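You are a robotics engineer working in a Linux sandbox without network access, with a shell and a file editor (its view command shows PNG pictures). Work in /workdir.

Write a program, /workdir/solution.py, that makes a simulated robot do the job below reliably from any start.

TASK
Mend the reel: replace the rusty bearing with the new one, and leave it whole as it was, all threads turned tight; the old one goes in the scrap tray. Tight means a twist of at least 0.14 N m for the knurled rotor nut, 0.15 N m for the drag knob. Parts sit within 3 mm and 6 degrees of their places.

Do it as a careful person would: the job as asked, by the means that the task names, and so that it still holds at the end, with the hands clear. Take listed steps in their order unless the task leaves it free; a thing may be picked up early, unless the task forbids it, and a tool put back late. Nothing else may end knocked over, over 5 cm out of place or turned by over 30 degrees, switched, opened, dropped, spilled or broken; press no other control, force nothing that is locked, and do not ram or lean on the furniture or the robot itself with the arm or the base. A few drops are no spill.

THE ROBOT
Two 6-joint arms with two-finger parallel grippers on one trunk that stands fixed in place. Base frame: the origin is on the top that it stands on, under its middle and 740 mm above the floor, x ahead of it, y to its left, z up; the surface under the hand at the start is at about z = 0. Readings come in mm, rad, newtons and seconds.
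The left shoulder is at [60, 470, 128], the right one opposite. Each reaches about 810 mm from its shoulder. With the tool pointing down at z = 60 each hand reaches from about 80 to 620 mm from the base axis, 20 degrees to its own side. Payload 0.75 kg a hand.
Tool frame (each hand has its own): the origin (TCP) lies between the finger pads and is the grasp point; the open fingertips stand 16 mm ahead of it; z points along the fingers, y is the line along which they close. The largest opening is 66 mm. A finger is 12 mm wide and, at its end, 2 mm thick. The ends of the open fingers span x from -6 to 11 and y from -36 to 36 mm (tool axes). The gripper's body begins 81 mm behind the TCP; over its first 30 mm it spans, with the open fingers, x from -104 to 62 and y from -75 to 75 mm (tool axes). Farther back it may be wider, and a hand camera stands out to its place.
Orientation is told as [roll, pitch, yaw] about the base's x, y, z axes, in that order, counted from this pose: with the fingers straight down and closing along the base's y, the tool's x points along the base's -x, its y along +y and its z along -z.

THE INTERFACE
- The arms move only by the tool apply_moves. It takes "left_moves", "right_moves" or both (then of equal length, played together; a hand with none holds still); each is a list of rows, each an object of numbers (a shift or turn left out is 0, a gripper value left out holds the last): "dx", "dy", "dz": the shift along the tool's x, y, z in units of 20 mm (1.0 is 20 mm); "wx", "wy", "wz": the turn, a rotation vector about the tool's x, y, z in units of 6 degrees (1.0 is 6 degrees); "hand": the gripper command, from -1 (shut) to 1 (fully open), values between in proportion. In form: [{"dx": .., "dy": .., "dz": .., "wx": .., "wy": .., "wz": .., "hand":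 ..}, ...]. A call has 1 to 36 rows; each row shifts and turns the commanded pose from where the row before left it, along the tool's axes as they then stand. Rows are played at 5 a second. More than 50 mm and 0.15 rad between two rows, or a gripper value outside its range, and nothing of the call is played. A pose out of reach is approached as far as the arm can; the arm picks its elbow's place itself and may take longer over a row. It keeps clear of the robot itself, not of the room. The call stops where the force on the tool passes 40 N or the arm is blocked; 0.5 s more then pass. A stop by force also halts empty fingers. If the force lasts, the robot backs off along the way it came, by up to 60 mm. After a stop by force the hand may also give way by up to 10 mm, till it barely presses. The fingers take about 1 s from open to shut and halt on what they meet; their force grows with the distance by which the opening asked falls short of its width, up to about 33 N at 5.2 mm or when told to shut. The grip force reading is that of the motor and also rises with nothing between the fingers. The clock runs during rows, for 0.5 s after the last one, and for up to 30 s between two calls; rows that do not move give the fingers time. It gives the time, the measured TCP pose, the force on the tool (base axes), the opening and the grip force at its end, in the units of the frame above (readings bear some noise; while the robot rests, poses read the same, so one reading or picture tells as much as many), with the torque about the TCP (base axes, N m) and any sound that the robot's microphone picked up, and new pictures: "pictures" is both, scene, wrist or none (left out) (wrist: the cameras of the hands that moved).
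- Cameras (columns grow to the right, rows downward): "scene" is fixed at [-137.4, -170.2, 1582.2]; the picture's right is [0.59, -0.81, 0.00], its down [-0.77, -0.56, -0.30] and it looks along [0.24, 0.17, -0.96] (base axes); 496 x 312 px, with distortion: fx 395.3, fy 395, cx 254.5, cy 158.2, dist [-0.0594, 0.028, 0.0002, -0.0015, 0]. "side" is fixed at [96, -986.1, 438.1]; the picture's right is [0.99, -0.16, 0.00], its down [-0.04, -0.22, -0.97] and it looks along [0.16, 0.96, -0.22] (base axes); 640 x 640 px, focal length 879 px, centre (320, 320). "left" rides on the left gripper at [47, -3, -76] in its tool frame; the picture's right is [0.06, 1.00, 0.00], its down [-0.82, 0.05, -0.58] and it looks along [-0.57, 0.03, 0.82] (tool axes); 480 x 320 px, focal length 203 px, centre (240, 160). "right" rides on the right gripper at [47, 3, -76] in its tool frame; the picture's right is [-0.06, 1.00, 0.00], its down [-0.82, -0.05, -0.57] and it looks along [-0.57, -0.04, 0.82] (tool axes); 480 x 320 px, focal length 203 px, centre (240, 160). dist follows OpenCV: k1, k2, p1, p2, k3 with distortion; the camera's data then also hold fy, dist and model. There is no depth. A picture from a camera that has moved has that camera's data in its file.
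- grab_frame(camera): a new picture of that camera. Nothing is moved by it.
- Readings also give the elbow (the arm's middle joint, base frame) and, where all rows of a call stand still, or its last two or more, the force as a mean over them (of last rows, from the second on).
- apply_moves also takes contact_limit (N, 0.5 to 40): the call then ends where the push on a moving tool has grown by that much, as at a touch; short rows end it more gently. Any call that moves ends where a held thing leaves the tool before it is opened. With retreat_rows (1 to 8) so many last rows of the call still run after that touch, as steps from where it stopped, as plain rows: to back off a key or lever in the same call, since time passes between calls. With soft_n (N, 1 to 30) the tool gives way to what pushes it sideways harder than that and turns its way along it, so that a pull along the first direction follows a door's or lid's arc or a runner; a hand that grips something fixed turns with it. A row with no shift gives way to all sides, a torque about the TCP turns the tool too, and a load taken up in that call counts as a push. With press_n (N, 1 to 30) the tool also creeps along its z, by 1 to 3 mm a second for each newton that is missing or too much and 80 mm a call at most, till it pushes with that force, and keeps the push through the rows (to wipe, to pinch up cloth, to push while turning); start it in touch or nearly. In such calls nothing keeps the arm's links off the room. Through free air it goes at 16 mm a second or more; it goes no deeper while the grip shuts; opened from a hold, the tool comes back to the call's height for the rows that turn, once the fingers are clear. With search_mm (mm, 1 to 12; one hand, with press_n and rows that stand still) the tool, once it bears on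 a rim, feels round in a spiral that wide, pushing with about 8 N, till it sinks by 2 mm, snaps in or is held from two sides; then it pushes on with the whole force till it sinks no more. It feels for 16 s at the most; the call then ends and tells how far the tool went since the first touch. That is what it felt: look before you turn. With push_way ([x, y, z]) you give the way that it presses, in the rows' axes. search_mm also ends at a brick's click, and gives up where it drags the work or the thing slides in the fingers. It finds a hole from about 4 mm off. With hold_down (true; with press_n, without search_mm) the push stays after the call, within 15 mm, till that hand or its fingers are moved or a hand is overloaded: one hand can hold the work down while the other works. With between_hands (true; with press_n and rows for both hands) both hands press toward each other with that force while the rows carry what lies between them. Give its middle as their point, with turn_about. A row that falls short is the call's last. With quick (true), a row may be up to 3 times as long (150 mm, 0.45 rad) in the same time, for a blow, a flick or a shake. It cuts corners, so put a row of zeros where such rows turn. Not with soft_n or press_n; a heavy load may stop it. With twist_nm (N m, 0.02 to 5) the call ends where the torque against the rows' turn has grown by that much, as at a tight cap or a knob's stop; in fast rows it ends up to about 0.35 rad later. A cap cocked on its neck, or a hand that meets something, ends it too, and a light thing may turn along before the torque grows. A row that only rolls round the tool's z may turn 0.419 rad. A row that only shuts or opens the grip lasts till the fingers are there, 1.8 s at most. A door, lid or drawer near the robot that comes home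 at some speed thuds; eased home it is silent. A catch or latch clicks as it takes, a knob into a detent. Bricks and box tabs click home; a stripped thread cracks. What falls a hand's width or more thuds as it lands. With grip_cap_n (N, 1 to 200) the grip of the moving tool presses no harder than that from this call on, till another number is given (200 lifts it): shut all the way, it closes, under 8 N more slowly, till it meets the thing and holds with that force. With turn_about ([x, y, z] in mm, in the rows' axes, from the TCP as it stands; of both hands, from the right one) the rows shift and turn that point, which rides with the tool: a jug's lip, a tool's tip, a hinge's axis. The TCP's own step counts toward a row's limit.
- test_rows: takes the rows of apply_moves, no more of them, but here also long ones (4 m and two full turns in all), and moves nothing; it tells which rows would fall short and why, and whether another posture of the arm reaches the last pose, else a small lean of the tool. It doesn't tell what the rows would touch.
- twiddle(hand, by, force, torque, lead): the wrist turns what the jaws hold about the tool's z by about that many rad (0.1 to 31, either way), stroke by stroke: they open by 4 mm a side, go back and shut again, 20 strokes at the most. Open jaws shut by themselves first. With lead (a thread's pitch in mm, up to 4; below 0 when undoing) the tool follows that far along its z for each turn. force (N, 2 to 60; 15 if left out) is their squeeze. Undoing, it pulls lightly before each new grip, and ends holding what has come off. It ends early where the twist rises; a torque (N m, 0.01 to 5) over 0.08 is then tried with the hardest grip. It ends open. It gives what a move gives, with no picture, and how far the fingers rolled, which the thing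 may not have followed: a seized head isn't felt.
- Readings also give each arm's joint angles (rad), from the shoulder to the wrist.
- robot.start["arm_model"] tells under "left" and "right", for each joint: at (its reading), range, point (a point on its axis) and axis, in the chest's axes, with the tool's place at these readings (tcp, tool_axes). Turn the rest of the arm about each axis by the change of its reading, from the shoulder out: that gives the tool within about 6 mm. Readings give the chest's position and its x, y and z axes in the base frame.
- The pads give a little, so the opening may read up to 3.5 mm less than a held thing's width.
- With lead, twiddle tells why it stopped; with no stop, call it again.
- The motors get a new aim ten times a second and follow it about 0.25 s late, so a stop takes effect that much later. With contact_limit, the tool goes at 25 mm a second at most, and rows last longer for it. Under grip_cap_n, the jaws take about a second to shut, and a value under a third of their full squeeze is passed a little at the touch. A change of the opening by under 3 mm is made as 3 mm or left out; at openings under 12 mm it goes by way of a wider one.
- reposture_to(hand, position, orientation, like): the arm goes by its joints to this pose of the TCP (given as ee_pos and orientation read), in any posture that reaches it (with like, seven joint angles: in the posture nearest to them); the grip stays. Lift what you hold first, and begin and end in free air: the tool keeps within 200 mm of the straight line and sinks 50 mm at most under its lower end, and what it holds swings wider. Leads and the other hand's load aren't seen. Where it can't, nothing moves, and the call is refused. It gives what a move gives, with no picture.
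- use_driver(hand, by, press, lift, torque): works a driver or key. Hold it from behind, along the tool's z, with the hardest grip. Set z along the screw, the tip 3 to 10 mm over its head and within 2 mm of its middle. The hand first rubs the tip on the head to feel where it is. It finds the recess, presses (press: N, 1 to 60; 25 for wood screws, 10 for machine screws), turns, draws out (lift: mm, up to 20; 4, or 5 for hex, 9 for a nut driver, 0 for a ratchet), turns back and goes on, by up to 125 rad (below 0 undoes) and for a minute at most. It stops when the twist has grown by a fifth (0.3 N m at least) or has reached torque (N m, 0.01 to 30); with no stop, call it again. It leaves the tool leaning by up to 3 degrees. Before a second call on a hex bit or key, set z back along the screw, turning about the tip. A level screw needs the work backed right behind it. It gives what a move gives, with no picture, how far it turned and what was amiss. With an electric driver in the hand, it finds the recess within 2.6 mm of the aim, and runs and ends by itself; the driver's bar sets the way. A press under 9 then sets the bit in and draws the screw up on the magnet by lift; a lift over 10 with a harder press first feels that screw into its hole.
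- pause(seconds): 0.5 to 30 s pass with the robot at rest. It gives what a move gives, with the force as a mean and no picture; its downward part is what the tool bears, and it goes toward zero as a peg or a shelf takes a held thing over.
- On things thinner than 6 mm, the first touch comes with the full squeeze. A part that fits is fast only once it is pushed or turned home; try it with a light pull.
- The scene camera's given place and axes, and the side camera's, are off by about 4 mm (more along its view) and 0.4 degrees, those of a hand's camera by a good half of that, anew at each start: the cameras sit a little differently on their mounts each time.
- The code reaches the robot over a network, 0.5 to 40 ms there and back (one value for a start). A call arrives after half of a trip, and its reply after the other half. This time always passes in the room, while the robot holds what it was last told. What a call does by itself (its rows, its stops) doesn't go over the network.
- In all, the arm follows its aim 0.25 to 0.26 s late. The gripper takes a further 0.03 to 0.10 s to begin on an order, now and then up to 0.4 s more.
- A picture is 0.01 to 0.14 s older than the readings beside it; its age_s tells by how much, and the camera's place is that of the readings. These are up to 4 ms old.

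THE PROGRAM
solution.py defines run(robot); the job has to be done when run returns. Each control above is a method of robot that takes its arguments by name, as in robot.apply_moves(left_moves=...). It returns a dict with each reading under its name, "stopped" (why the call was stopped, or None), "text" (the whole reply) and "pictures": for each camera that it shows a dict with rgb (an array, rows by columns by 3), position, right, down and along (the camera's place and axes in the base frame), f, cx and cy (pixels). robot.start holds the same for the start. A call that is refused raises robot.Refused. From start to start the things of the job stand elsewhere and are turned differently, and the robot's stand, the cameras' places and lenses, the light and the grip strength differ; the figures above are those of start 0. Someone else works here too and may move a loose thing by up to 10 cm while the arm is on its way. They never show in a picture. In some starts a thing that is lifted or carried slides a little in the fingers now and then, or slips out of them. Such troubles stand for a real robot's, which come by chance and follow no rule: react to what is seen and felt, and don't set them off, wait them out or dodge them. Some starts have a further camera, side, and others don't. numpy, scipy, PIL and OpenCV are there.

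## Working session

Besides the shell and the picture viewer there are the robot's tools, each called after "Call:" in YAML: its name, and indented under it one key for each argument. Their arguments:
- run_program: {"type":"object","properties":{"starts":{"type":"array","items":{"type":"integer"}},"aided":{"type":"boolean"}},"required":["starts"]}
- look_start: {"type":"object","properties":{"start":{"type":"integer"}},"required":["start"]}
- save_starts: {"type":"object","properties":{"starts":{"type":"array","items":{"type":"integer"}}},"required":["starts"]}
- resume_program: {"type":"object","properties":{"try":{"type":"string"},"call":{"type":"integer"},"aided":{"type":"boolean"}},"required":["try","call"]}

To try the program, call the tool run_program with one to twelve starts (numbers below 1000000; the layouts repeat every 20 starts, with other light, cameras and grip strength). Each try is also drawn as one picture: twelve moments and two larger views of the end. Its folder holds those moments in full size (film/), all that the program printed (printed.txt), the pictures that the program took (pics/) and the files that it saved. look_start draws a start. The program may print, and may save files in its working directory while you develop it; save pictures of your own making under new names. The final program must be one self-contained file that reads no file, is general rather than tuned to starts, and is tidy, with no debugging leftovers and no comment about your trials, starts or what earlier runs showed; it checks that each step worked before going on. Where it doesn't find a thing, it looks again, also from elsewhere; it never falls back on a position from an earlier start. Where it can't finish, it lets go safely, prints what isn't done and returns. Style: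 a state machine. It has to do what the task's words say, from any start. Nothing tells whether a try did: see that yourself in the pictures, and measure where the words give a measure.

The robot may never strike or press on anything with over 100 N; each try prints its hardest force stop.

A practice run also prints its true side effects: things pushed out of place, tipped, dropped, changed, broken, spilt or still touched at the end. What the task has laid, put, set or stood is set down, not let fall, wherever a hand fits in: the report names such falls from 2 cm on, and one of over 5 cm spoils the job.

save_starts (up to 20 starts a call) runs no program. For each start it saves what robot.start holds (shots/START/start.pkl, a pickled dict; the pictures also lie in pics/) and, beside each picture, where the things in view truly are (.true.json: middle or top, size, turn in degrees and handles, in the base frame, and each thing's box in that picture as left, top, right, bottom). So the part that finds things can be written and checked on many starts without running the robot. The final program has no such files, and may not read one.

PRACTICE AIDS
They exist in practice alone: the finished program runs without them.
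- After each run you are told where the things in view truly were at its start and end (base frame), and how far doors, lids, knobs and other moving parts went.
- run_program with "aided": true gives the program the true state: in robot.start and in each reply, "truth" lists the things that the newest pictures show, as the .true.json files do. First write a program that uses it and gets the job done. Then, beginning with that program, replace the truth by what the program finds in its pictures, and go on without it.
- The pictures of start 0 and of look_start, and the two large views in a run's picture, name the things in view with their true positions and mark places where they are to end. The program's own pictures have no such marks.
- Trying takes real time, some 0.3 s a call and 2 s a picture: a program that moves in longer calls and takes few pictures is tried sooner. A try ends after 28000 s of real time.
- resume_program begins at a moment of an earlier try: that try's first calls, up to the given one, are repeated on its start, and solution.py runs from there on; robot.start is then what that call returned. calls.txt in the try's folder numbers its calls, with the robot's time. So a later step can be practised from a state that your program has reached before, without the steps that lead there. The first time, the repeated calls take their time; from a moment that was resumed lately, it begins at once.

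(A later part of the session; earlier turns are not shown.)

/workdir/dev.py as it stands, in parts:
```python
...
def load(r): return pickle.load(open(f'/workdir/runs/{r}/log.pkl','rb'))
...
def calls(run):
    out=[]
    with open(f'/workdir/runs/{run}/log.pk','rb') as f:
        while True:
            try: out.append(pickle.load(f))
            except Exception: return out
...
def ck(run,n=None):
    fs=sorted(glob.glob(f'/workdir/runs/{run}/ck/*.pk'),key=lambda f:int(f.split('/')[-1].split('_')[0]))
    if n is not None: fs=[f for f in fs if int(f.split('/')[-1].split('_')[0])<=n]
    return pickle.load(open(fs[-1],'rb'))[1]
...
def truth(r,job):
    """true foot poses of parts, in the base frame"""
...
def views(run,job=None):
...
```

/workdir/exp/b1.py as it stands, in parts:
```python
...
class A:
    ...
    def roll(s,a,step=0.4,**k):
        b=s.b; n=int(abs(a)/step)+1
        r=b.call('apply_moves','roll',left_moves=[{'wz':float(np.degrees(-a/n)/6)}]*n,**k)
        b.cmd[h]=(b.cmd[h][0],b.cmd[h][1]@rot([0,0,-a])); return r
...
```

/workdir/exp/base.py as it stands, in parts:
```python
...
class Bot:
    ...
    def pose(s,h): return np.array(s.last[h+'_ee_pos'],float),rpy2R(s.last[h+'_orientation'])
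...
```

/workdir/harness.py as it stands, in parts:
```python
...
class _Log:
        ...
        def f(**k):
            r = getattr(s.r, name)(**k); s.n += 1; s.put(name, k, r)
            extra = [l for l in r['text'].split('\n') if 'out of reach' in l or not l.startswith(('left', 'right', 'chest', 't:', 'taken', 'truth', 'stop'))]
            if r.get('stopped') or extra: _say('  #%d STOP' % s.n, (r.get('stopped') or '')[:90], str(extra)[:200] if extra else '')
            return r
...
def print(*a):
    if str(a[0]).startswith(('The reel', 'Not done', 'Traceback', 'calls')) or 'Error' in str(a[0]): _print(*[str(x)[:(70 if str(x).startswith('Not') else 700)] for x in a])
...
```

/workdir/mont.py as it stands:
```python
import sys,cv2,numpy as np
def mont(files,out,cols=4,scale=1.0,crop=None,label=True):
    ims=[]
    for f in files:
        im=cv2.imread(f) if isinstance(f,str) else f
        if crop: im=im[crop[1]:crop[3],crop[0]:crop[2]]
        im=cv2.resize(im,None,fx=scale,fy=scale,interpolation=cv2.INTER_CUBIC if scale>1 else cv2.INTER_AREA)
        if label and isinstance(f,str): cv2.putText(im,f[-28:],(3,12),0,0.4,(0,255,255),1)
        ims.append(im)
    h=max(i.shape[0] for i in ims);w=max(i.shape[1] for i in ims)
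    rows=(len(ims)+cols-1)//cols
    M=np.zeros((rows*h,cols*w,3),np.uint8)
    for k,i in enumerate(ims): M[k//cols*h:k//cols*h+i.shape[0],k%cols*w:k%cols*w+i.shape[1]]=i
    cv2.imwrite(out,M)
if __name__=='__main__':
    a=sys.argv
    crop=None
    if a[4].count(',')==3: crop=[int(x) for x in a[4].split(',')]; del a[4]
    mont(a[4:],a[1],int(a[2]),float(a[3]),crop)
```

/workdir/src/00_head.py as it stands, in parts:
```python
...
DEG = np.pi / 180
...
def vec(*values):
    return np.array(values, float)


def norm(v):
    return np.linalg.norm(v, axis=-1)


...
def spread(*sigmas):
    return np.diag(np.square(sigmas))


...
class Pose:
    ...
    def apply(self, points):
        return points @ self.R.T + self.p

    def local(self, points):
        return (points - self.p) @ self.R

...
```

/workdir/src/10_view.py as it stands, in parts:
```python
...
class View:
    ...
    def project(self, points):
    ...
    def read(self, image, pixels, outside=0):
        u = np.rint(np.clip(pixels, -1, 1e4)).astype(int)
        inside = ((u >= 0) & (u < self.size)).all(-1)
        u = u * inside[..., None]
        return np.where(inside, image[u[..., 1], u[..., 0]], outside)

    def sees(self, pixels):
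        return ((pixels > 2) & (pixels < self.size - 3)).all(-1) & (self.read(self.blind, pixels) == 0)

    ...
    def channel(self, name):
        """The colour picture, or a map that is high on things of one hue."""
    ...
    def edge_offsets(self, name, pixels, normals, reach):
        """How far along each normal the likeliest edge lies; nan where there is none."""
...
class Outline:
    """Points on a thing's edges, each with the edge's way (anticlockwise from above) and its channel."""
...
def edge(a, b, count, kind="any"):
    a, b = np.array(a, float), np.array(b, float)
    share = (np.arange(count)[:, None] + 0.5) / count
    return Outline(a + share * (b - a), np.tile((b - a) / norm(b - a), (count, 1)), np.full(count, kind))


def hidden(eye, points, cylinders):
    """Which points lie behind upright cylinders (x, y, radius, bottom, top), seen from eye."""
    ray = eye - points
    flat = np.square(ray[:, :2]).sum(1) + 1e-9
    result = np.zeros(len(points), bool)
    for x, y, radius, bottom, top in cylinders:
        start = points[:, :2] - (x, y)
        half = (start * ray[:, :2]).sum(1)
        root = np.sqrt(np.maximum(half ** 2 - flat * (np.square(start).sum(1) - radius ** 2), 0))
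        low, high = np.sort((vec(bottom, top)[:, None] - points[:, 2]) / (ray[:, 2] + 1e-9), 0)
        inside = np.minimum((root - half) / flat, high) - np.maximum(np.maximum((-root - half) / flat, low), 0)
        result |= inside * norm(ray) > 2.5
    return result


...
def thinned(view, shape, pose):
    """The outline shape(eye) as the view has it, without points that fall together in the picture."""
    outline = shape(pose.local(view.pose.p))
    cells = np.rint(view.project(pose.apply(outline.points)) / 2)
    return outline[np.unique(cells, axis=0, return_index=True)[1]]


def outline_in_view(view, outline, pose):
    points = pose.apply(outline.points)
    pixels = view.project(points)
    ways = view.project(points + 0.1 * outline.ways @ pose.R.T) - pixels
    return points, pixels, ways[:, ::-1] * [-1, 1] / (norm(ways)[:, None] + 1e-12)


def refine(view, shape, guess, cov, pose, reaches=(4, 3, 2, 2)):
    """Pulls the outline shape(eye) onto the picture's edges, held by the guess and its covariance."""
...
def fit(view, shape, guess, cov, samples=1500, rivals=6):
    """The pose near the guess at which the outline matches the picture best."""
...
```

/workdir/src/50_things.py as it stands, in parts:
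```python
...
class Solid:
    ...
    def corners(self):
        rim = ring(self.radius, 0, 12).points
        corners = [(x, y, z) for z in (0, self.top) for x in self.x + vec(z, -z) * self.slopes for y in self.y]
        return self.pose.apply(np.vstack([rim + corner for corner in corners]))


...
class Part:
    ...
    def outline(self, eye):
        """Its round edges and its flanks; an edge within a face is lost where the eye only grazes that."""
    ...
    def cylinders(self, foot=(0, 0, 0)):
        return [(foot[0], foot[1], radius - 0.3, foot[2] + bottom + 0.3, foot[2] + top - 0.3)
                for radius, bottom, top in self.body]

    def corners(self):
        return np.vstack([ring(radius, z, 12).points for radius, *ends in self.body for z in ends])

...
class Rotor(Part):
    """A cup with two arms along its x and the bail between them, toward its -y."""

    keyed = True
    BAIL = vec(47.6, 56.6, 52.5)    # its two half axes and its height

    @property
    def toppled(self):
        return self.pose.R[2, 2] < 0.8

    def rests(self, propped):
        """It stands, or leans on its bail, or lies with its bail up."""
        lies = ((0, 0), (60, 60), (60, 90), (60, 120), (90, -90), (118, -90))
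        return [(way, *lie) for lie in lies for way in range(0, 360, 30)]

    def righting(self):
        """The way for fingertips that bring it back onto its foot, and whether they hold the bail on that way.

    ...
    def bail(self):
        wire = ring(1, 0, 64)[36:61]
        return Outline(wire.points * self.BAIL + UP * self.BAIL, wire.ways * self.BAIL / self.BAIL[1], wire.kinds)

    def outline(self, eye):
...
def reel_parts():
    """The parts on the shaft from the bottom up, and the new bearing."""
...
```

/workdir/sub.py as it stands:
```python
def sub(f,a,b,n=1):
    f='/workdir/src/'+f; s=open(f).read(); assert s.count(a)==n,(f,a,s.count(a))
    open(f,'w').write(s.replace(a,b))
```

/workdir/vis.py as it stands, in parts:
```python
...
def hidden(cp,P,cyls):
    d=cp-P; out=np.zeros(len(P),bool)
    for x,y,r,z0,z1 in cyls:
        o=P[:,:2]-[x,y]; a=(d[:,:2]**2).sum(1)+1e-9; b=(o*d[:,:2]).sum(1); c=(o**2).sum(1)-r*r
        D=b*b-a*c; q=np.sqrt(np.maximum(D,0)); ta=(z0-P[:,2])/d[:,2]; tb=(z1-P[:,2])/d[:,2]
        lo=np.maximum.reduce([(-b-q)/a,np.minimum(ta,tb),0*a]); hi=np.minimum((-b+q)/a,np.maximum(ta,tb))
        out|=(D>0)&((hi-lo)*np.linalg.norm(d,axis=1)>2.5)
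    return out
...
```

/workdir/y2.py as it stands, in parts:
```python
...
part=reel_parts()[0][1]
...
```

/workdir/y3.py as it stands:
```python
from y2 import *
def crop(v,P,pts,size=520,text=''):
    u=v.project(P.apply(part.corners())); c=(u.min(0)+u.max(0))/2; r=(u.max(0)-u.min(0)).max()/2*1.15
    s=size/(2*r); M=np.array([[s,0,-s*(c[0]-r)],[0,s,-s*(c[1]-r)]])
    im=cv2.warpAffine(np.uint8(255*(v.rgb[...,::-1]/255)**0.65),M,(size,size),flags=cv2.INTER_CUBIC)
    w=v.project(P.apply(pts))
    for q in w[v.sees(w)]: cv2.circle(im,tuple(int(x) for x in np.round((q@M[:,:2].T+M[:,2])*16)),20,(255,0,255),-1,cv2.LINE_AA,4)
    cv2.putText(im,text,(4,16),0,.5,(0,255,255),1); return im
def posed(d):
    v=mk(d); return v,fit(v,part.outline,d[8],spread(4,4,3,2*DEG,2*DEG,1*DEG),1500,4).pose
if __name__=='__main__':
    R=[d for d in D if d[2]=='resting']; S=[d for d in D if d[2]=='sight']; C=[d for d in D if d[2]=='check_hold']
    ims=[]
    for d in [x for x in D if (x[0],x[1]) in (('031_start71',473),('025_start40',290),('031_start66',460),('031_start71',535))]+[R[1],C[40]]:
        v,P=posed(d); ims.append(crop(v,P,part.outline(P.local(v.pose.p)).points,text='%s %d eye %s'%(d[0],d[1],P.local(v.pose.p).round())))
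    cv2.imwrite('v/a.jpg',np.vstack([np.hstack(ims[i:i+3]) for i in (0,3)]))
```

View /workdir/v/a.jpg

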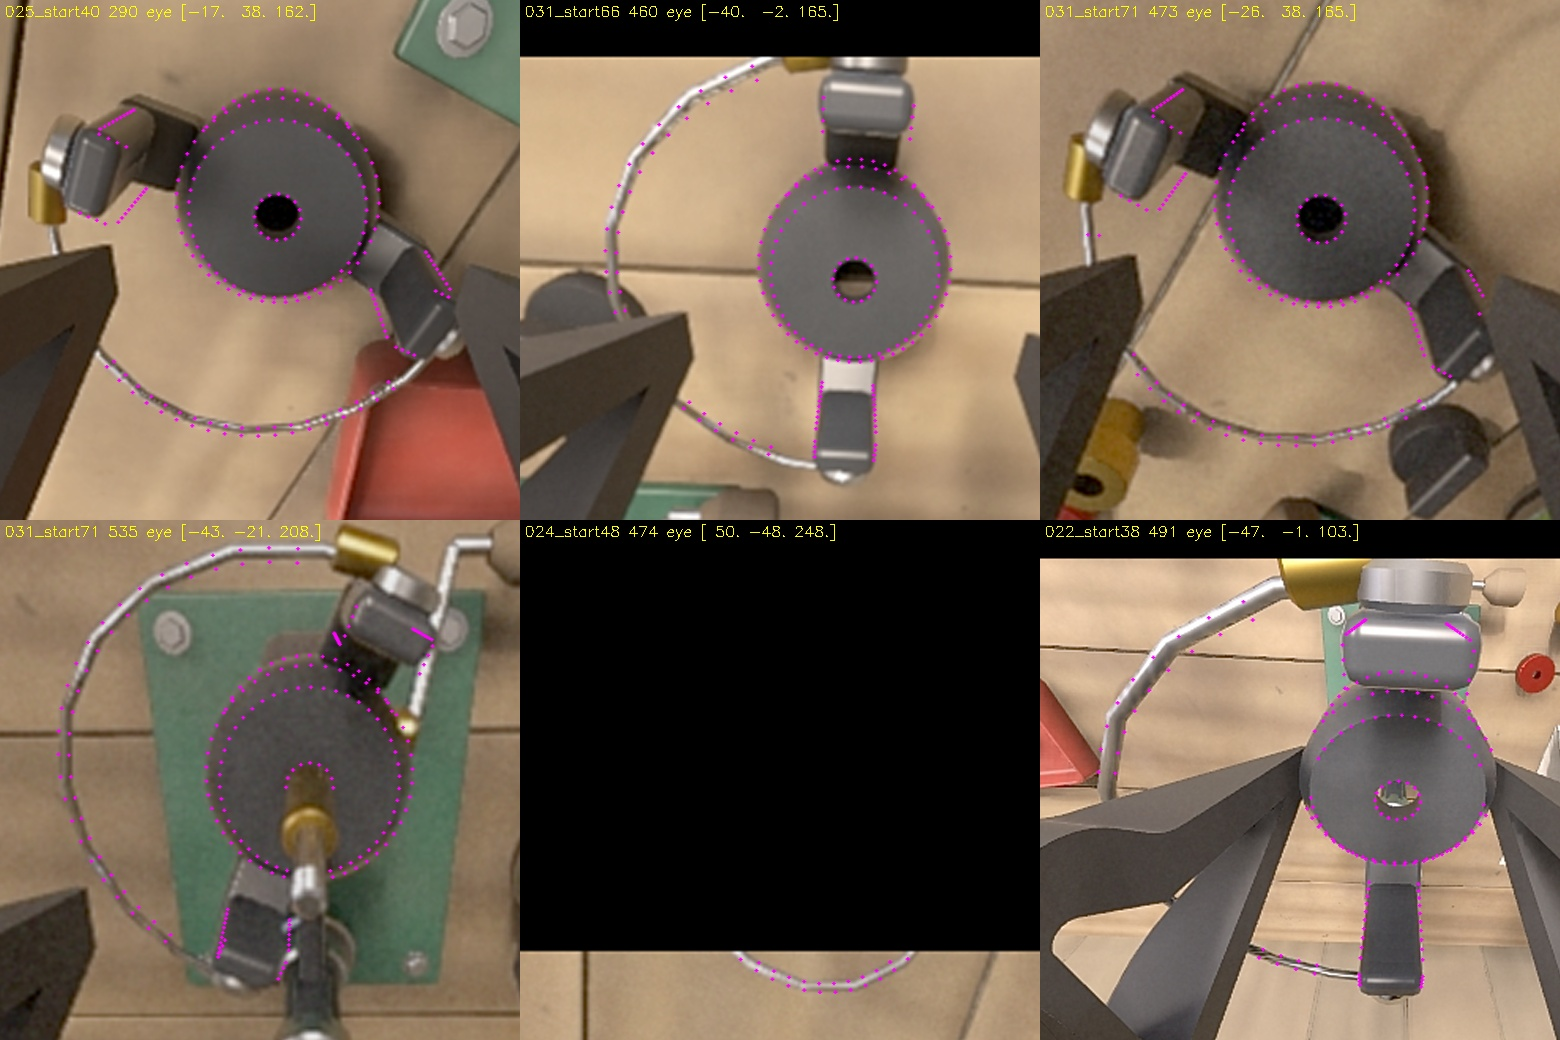

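```bash
cd /workdir; cat > y4.py <<'E'
from dev import *
import re
data=[]; part=reel_parts()[0][1]
for d in sorted(glob.glob('runs/0[23][0-9]_*/log.pk')):
    run=d.split('/')[1]
    if run[:3] not in ('022','024','031'): continue
    job=ck(run)
    if job.bench.reel is None: continue
    reel=None
    for n,name,k,r in calls(run):
        for t in r.get('truth',[]):
            if t['name']=='loaded spool' and reel is None: reel=vec(*t['centre'][:2],0)
        if reel is not None: break
    for n,a,v,r in views(run,job):
        T=truth(r,job)
        if 'rotor' not in T or T['rotor'][1]>1 or a.side!='left': continue
        P=T['rotor'][0]; P=Pose(P.p-reel+job.bench.reel.p*[1,1,0],P.R)
        if P.p[2]>5 or norm(P.p-v.pose.p)>300: continue
        u=v.project(P.apply(part.corners()))
        if v.sees(u).mean()<0.7: continue
        e=P.local(v.pose.p)
        if abs(e[1])<15 and abs(e[0]+45)<15: continue
        data.append((run,n,'other',cv2.imencode('.png',np.uint8(v.rgb))[1],v.pose,v.focal,v.centre,cv2.imencode('.png',v.blind)[1],P,0))
pickle.dump(data,open('v/rotorviews2.pk','wb')); print(len(data))
E
timeout 560 python y4.py; cat > y5.py <<'E'
from y3 import *
E2=pickle.load(open('v/rotorviews2.pk','rb'))
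if __name__=='__main__':
    eyes=np.array([d[8].local(d[4].p) for d in E2]); ims=[]
    for want in ((0,120,100),(0,-120,100),(120,0,100),(-120,0,100),(-90,90,100),(-90,-90,100)):
        i=norm(eyes-want).argmin(); d=E2[i]; v,P=posed(d)
        ims.append(crop(v,P,part.outline(P.local(v.pose.p)).points,text='%s %d eye %s'%(d[0],d[1],P.local(v.pose.p).round())))
    cv2.imwrite('v/a.jpg',np.vstack([np.hstack(ims[i:i+3]) for i in (0,3)]))
E
python y5.py
```

```text
14
```

View /workdir/v/a.jpg

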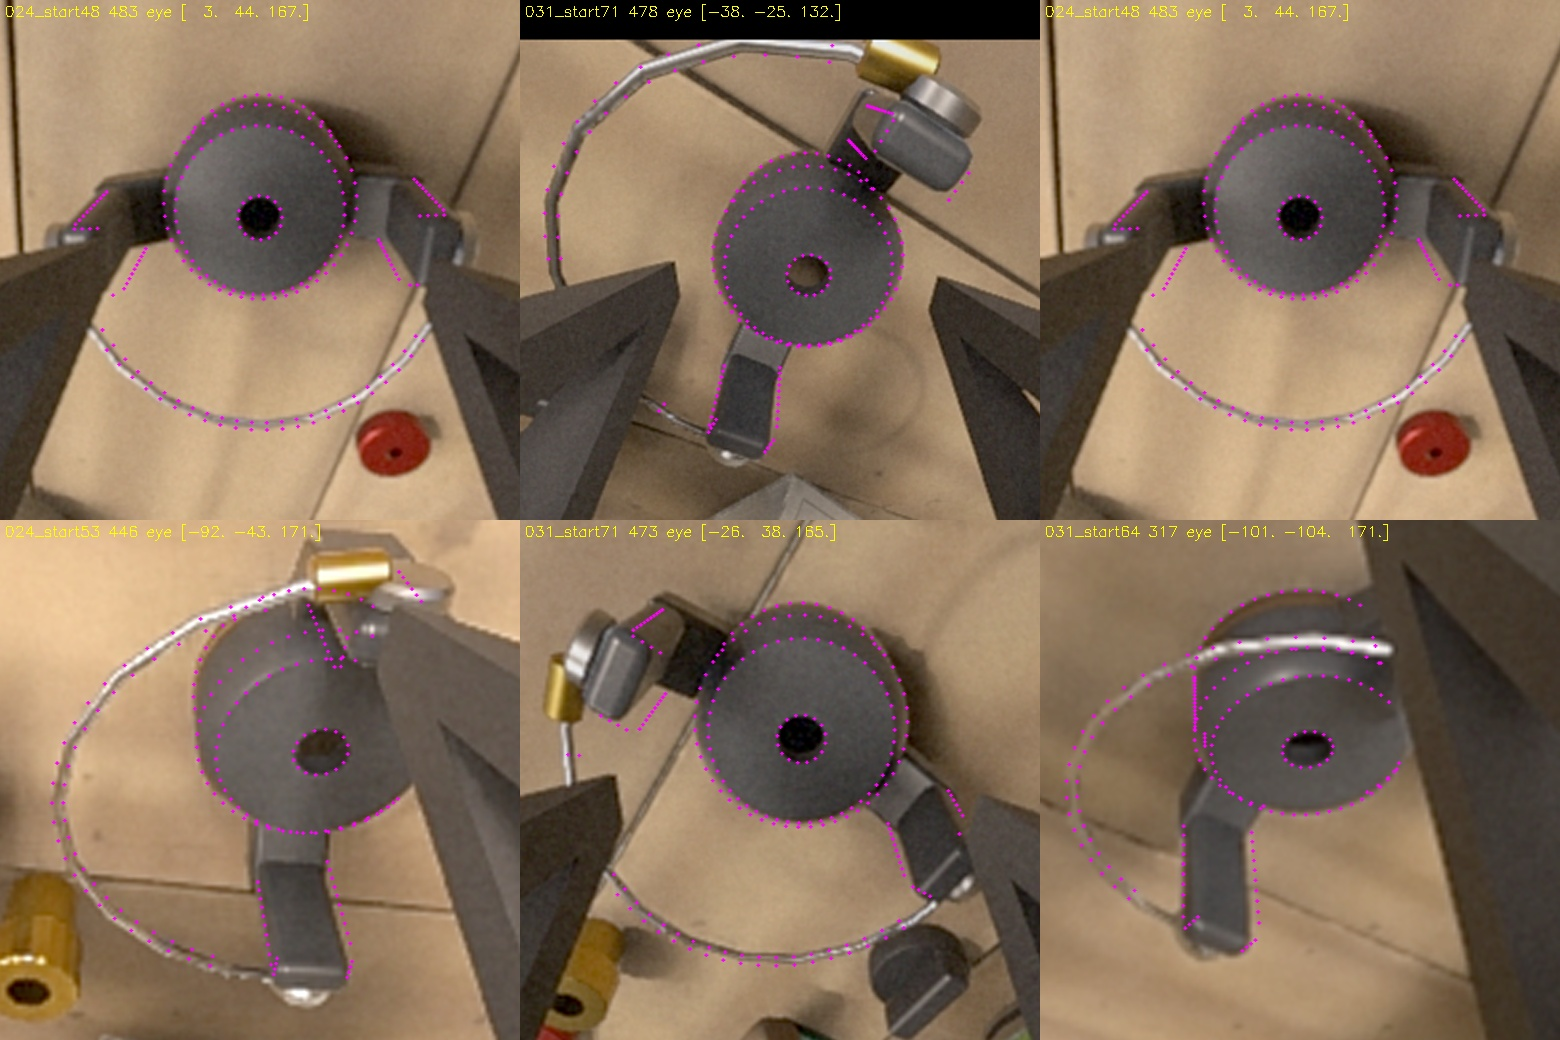

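```bash
cd /workdir; sed -i "s/not in ('022','024','031')/not in ('022','023','024','025','027','028','030','031')/; s/<0.7: continue/<0.6: continue/" y4.py; timeout 570 python y4.py
```

```text
31
```

```bash
cd /workdir; cat > y6.py <<'E'
from y5 import *
def box_outline(eye, boxes):
    edges = []
    for box in boxes:
        facing = (eye[:, None] - box) * [-1, 1] > 0
        for way, i, j in itertools.product(range(3), (0, 1), (0, 1)):
            a, b = (way + 1) % 3, (way + 2) % 3
            if facing[a, i] != facing[b, j]:
                ends = np.empty((2, 3))
                ends[:, way], ends[:, a], ends[:, b] = box[way] + (1, -1), box[a, i], box[b, j]
                edges.append(edge(*ends, int(np.ptp(box[way]) / 2)))
    return sum(edges[1:], edges[0])
def behind(eye,points,boxes):
    ray=eye-points
    t=np.sort((boxes[:,None]-points[...,None])/(ray[...,None]+1e-9),-1)
    inside=t[...,1].min(-1)-np.maximum(t[...,0].max(-1),0)
    return (inside*norm(ray)>1.5).any(0)
names='xo yb zb0 zb1 xi zt hx0 hx1 hy hz0 hz1 rx0 rx1 ry0 ry1 rz0 rz1 dx dy'.split()
def boxes(q):
    xo,yb,zb0,zb1,xi,zt,hx0,hx1,hy,hz0,hz1,rx0,rx1,ry0,ry1,rz0,rz1,dx,dy=q
    return np.array([[(-xo,xo),(-yb,yb),(zb0,zb1)],[(xi,xo),(-yb,yb),(zb0,zt)],[(-xo,-xi),(-yb,yb),(zb0,zt)],
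        [(hx0,hx1),(-hy,hy),(hz0,hz1)],[(rx0,rx1),(ry0,ry1),(rz0,rz1)]],float)
def arms(eye,q):
    B=boxes(q); o=box_outline(eye,B)
    return o[~behind(eye,o.points,B)&~hidden(eye,o.points,part.cylinders())]
q0=np.array([42.5,7.5,14,22,37.5,58,-44,-37,9.5,45,59,-52,-45,-21,-8,49,56,0,0.])
def score(S,q,w=0.8):
    tot=cnt=0
    for v,P in S:
        o=thinned(v,lambda e:arms(e,q),P); pts,px,nr=outline_in_view(v,o,P); s=v.sees(px)
        if s.sum()<1: continue
        off=v.edge_offsets('any',px[s],nr[s],3); tot+=np.nansum(np.exp(-(off/w)**2)); cnt+=s.sum()
    return tot/cnt
if __name__=='__main__':
    S=[]
    rng=np.random.default_rng(0)
    for d in [E2[i] for i in rng.permutation(len(E2))[:60]]+[D[i] for i in rng.permutation(len(D))[:25]]:
        v=mk(d); f=fit(v,part.outline,d[8],spread(4,4,3,2*DEG,2*DEG,0.5*DEG),1500,4)
        if f.support>0.55: v.gaps={}; v.channel('any'); v.rgb=None; S.append((v,f.pose))
    print(len(S)); q=q0.copy(); best=score(S,q)
    for step in (1.5,1,.7,.5):
        for i in range(17):
            for sg in (1,-1):
                moved=False
                for _ in range(4):
                    t=q.copy(); t[i]+=sg*step; s=score(S,t)
                    if s>best+2e-4: q,best,moved=t,s,True
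                    else: break
                if moved: break
        print('%.3f'%best,dict(zip(names,q.round(1).tolist())),flush=True)
    np.save('v/q.npy',q)
E
timeout 570 python y6.py
```

```text
56
0.430 {'xo': 45.5, 'yb': 9.0, 'zb0': 15.5, 'zb1': 25.0, 'xi': 39.0, 'zt': 58.0, 'hx0': -42.5, 'hx1': -38.5, 'hy': 8.0, 'hz0': 45.0, 'hz1': 60.5, 'rx0': -46.0, 'rx1': -46.5, 'ry0': -21.0, 'ry1': -11.0, 'rz0': 49.0, 'rz1': 53.0, 'dx': 0.0, 'dy': 0.0}
0.504 {'xo': 45.5, 'yb': 8.0, 'zb0': 15.5, 'zb1': 26.0, 'xi': 37.0, 'zt': 58.0, 'hx0': -42.5, 'hx1': -36.5, 'hy': 8.0, 'hz0': 46.0, 'hz1': 60.5, 'rx0': -45.0, 'rx1': -46.5, 'ry0': -21.0, 'ry1': -10.0, 'rz0': 49.0, 'rz1': 54.0, 'dx': 0.0, 'dy': 0.0}
0.504 {'xo': 45.5, 'yb': 8.0, 'zb0': 15.5, 'zb1': 26.0, 'xi': 37.0, 'zt': 58.0, 'hx0': -42.5, 'hx1': -36.5, 'hy': 8.0, 'hz0': 46.0, 'hz1': 60.5, 'rx0': -45.0, 'rx1': -46.5, 'ry0': -21.0, 'ry1': -10.0, 'rz0': 49.0, 'rz1': 54.0, 'dx': 0.0, 'dy': 0.0}
0.504 {'xo': 45.5, 'yb': 8.0, 'zb0': 15.5, 'zb1': 26.0, 'xi': 37.0, 'zt': 58.0, 'hx0': -42.5, 'hx1': -36.5, 'hy': 8.5, 'hz0': 46.0, 'hz1': 60.5, 'rx0': -45.0, 'rx1': -46.5, 'ry0': -21.0, 'ry1': -10.0, 'rz0': 49.5, 'rz1': 54.0, 'dx': 0.0, 'dy': 0.0}
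```

```bash
cd /workdir; cat > y7.py <<'E'
from y6 import *
def show(q,sel=None):
    ims=[]
    for d in [x for x in E2+D if (x[0],x[1]) in (('031_start71',473),('025_start40',290),('031_start71',478),('024_start48',483),('024_start53',446))][:5]+[[x for x in D if (x[0],x[1])==('031_start71',535)][0]]:
        v=mk(d); P=fit(v,part.outline,d[8],spread(4,4,3,2*DEG,2*DEG,0.5*DEG),1500,4).pose
        ims.append(crop(v,P,arms(P.local(v.pose.p),q).points,text='%s %d eye %s'%(d[0],d[1],P.local(v.pose.p).round())))
    cv2.imwrite('v/a.jpg',np.vstack([np.hstack(ims[i:i+3]) for i in (0,3)]))
if __name__=='__main__':
    q=q0.copy()
    for a in sys.argv[1:]:
        k,x=a.split('='); q[names.index(k)]=float(x)
    show(q)
E
python y7.py xo=45 yb=7.8 zb0=15 zb1=25 xi=38 hx0=-45 hx1=-37 hy=9 hz0=46 hz1=60
```

```text
(no output)
```

View /workdir/v/a.jpg

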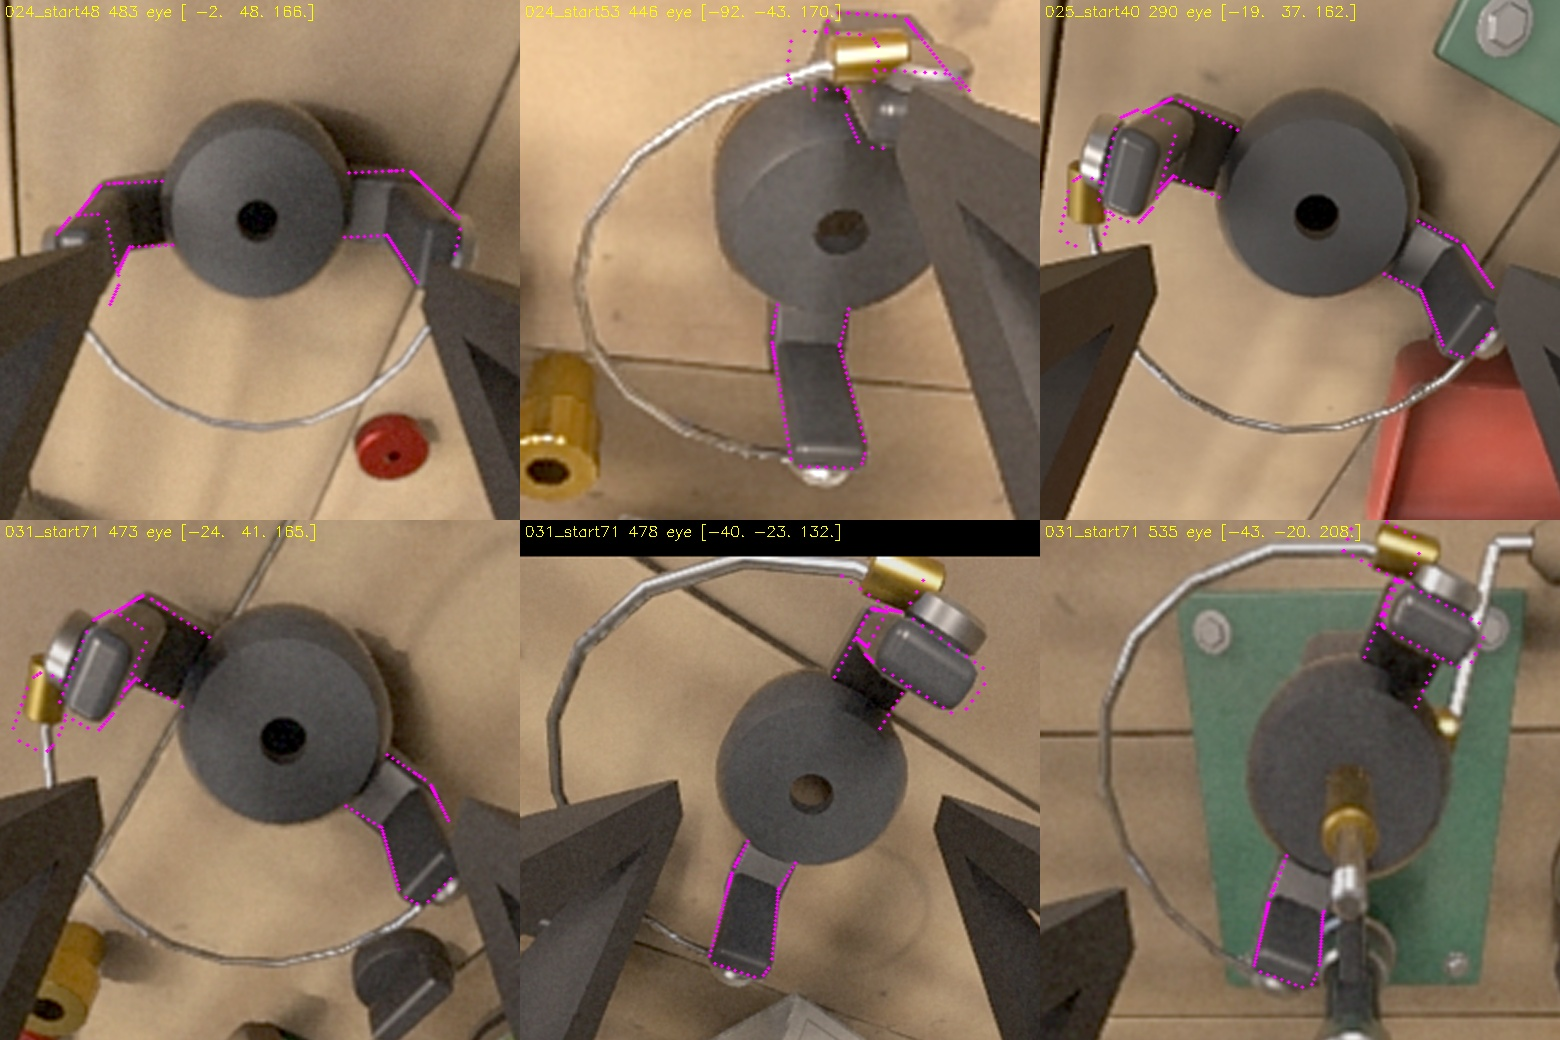

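```bash
cd /workdir; python - <<'E'
s=open('y6.py').read()
s=s.replace("[(hx0,hx1),(-hy,hy),(hz0,hz1)],","").replace("q0=np.array([42.5,7.5,14,22,37.5,58,-44,-37,9.5,45,59,-52,-45,-21,-8,49,56,0,0.])","q0=np.array([44.5,7.8,15,25,38,58,-44,-37,9.5,45,59,-51.5,-46.5,-15.5,-5,50,55,0,0.])").replace("for i in range(17)","for i in [0,1,2,3,4,5,11,12,13,14,15,16]").replace("(1.5,1,.7,.5)","(.7,.5,.3)")
open('y6.py','w').write(s)
E
timeout 570 python y6.py; python - <<'E'
from y7 import *
show(np.load('v/q.npy'))
E
```

```text
56
0.507 {'xo': 45.9, 'yb': 8.5, 'zb0': 17.8, 'zb1': 24.3, 'xi': 38.7, 'zt': 58.0, 'hx0': -44.0, 'hx1': -37.0, 'hy': 9.5, 'hz0': 45.0, 'hz1': 59.0, 'rx0': -51.5, 'rx1': -45.1, 'ry0': -15.5, 'ry1': -4.3, 'rz0': 50.0, 'rz1': 54.3, 'dx': 0.0, 'dy': 0.0}
0.508 {'xo': 45.9, 'yb': 8.5, 'zb0': 18.3, 'zb1': 24.3, 'xi': 38.7, 'zt': 58.0, 'hx0': -44.0, 'hx1': -37.0, 'hy': 9.5, 'hz0': 45.0, 'hz1': 59.0, 'rx0': -51.5, 'rx1': -45.1, 'ry0': -15.5, 'ry1': -4.8, 'rz0': 50.5, 'rz1': 54.3, 'dx': 0.0, 'dy': 0.0}
0.512 {'xo': 45.9, 'yb': 8.5, 'zb0': 18.6, 'zb1': 24.6, 'xi': 38.7, 'zt': 58.0, 'hx0': -44.0, 'hx1': -37.0, 'hy': 9.5, 'hz0': 45.0, 'hz1': 59.0, 'rx0': -51.8, 'rx1': -45.1, 'ry0': -15.8, 'ry1': -4.8, 'rz0': 50.5, 'rz1': 54.0, 'dx': 0.0, 'dy': 0.0}
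```

View /workdir/v/a.jpg

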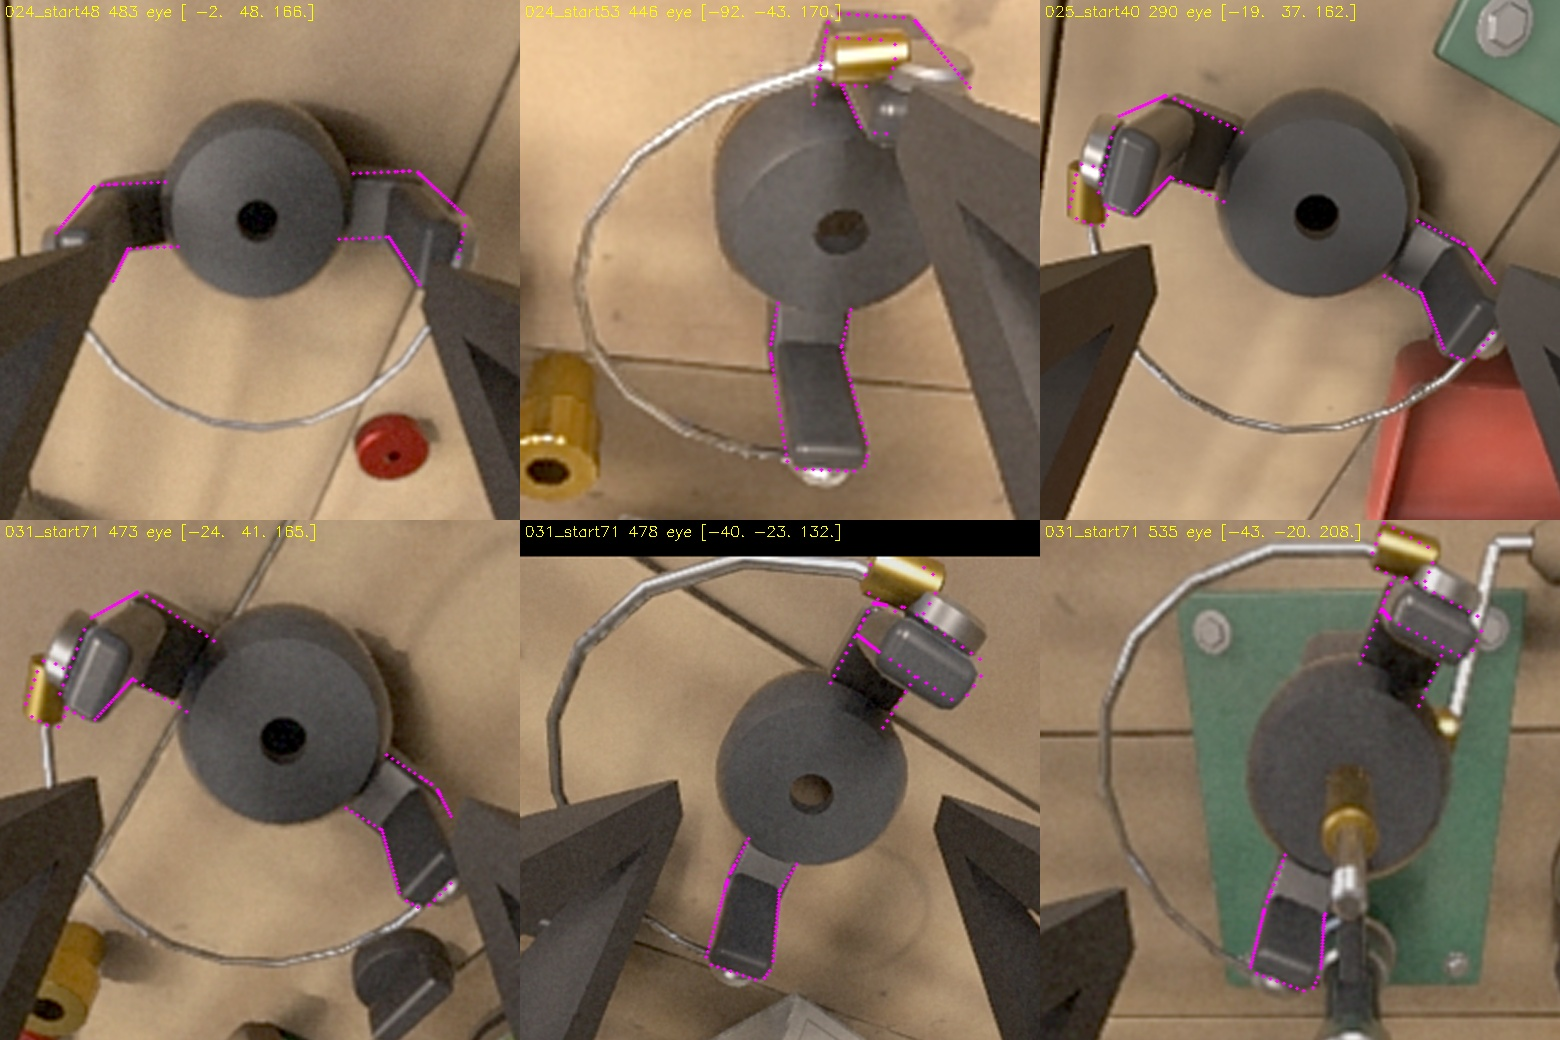

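```bash
cd /workdir; cp -r src old/src_031; python - <<'E'
from sub import sub
sub('10_view.py','''def hidden(eye, points, cylinders):''','''def box_outline(eye, boxes):
    """The contours of boxes (the limits of x, y and z for each), as far as these do not hide each other."""
    edges = []
    for box, way, i, j in itertools.product(boxes, range(3), (0, 1), (0, 1)):
        facing, a, b = (eye[:, None] - box) * [-1, 1] > 0, (way + 1) % 3, (way + 2) % 3
        if facing[a, i] != facing[b, j]:
            ends = np.roll([(end, box[a, i], box[b, j]) for end in box[way] + (1, -1)], way, 1)
            edges.append(edge(*ends, int(np.ptp(box[way]) / 2)))
    outline = sum(edges[1:], edges[0])
    ray = eye - outline.points
    shares = np.sort((boxes[:, None] - outline.points[..., None]) / (ray[..., None] + 1e-9))
    inside = shares[..., 1].min(-1) - np.maximum(shares[..., 0].max(-1), 0)
    return outline[(inside * norm(ray) < 1.5).all(0)]


def hidden(eye, points, cylinders):''')
sub('50_things.py','''        edges = []
        for side, y in itertools.product((-1, 1), (-8.3, 8.3)):
            edges.append(edge((side * 35, y, 58), (side * 42, y, 58), 4))
            for x, in_front in ((34, side * eye[0] < 34), (42, side * eye[0] > 42)):
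                if in_front != ((eye[1] - y) * y > 0):
                    edges.append(edge((side * x, y, 26), (side * x, y, 56), 10))
        wire = self.bail()
        across = np.cross(wire.ways, eye - wire.points)
        for side in (-1.1, 1.1):
            edges.append(Outline(wire.points + side * across / norm(across)[:, None], wire.ways, wire.kinds))
        extra = sum(edges[1:], edges[0])
''','''        extra, wire = box_outline(eye, self.BOXES), self.bail()
        across = np.cross(wire.ways, eye - wire.points)
        for side in (-1.1, 1.1):
            extra = extra + Outline(wire.points + side * across / norm(across)[:, None], wire.ways, wire.kinds)
''')
sub('50_things.py','''    BAIL = vec(47.6, 56.6, 52.5)    # its two half axes and its height
''','''    BAIL = vec(47.6, 56.6, 52.5)    # its two half axes and its height
    BOXES = np.array([[(-45.5, 45.5), (-8.2, 8.2), (17.5, 24.5)],   # the bridge through the cup
                      [(38.2, 45.5), (-8.2, 8.2), (17.5, 58)],      # the two arms
                      [(-45.5, -38.2), (-8.2, 8.2), (17.5, 58)],
                      [(-51.8, -45.3), (-15.8, -4.8), (50.5, 54)]])  # the line roller
''')
E
cat > y8.py <<'E'
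from y5 import *
import copy
def setq(q):
    xo,yb,zb0,zb1,xi,zt,rx0,rx1,ry0,ry1,rz0,rz1,bx,by,bz=q
    Rotor.BOXES=np.array([[(-xo,xo),(-yb,yb),(zb0,zb1)],[(xi,xo),(-yb,yb),(zb0,zt)],[(-xo,-xi),(-yb,yb),(zb0,zt)],[(rx0,rx1),(ry0,ry1),(rz0,rz1)]]); Rotor.BAIL=vec(bx,by,bz)
q=vec(45.5,8.2,17.5,24.5,38.2,58,-51.8,-45.3,-15.8,-4.8,50.5,54,47.6,56.6,52.5)
def score(S,w=0.8):
    tot=cnt=0
    for v,P in S:
        o=thinned(v,part.outline,P); pts,px,nr=outline_in_view(v,o,P); s=v.sees(px)
        off=v.edge_offsets('any',px[s],nr[s],3); tot+=np.nansum(np.exp(-(off/w)**2)); cnt+=s.sum()
    return tot/cnt
S=[]; rng=np.random.default_rng(0)
for d in E2+[D[i] for i in rng.permutation(len(D))[:25]]:
    v=mk(d); f=fit(v,part.outline,d[8],spread(4,4,3,2*DEG,2*DEG,1*DEG),1500,4)
    if f.support>0.55: v.gaps={}; v.channel('any'); v.rgb=None; S.append((v,f.pose))
for step in (.7,.5,.5,.3):
    S=[(v,refine(v,part.outline,P,spread(2,2,2,DEG,DEG,DEG),P).pose) for v,P in S]; best=score(S)
    for i in range(len(q)):
        for sg in (1,-1):
            moved=False
            for _ in range(3):
                t=q.copy(); t[i]+=sg*step; setq(t); s=score(S)
                if s>best+3e-4: q,best,moved=t,s,True
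                else: break
            if moved: break
    setq(q); print(len(S),'%.3f'%best,q.round(1).tolist(),flush=True)
E
timeout 570 python y8.py
```

```text
55 0.615 [45.5, 8.2, 16.8, 25.2, 38.2, 58.0, -51.8, -45.3, -15.8, -4.8, 50.5, 54.0, 47.6, 55.9, 52.5]
55 0.622 [45.5, 8.2, 17.3, 25.2, 38.2, 58.0, -51.8, -45.3, -15.8, -4.8, 50.5, 54.0, 47.6, 55.9, 52.5]
55 0.622 [45.5, 8.2, 17.3, 25.2, 38.2, 58.0, -51.8, -45.3, -15.8, -4.8, 50.5, 54.0, 47.6, 55.9, 52.5]
55 0.625 [45.5, 8.2, 17.3, 24.9, 38.2, 58.0, -51.8, -45.3, -15.8, -4.8, 50.5, 54.0, 47.9, 55.6, 52.5]
```

```bash
cd /workdir; sed -i 's/vec(47.6, 56.6, 52.5)/vec(47.9, 55.8, 52.5)/; s/(17.5, 24.5)/(17.5, 25)/; s/(17.5, 25)\],   # the bridge/(17.5, 25)],     # the bridge/' src/50_things.py; timeout 570 python y2.py 1
```

```text
Counter({'sight': 167, 'check_hold': 128, 'resting': 13}) [-0.34 -0.08  0.05  0.24  0.59]
-1.8 024_start48 474 resting [ 3.38 -0.03  0.55] [ 5.22 17.59  0.9 ]
19.3 031_start67 243 sight [46.28 -0.4   0.69] [27.03 24.16  0.6 ]
19.6 024_start48 268 sight [44.42 -0.34  0.65] [ 24.87 -25.5    0.58]
21.2 031_start65 295 check_hold [45.16  0.47  0.71] [ 23.99 -53.89   0.58]
25.9 031_start65 261 sight [55.25  0.11  0.74] [29.32 26.62  0.64]
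26.6 024_start54 483 check_hold [46.03 -0.3   0.7 ] [ 19.41 -48.93   0.56]
26.7 031_start70 479 check_hold [50.37 -0.38  0.72] [23.67 24.34  0.56]
27.5 025_start46 306 resting [60.12 -0.2   0.75] [ 32.62 -17.63   0.62]
27.7 025_start40 247 sight [47.32 -0.23  0.7 ] [19.59 24.82  0.57]
27.8 024_start48 480 resting [57.84 -0.97  0.71] [30.07 25.02  0.63]
28.5 031_start61 449 check_hold [44.59  0.9   0.7 ] [16.12 26.36  0.51]
28.5 025_start46 309 resting [64.1   0.88  0.74] [ 35.61 -26.21   0.61]
28.8 031_start71 270 check_hold [47.5   0.68  0.69] [18.68 26.62  0.55]
28.9 024_start46 249 sight [57.25  0.22  0.73] [28.32 25.3   0.6 ]
sight [19.25 33.05 42.16 46.82 53.36] yaw err [-1.14 -0.66 -0.07  0.63  0.97]
check_hold [21.17 30.02 37.77 42.59 48.33] yaw err [-0.89 -0.7  -0.08  0.69  1.72]
resting [-1.84 15.76 28.48 38.83 41.98] yaw err [-0.97 -0.78 -0.1   0.64  0.88]
```

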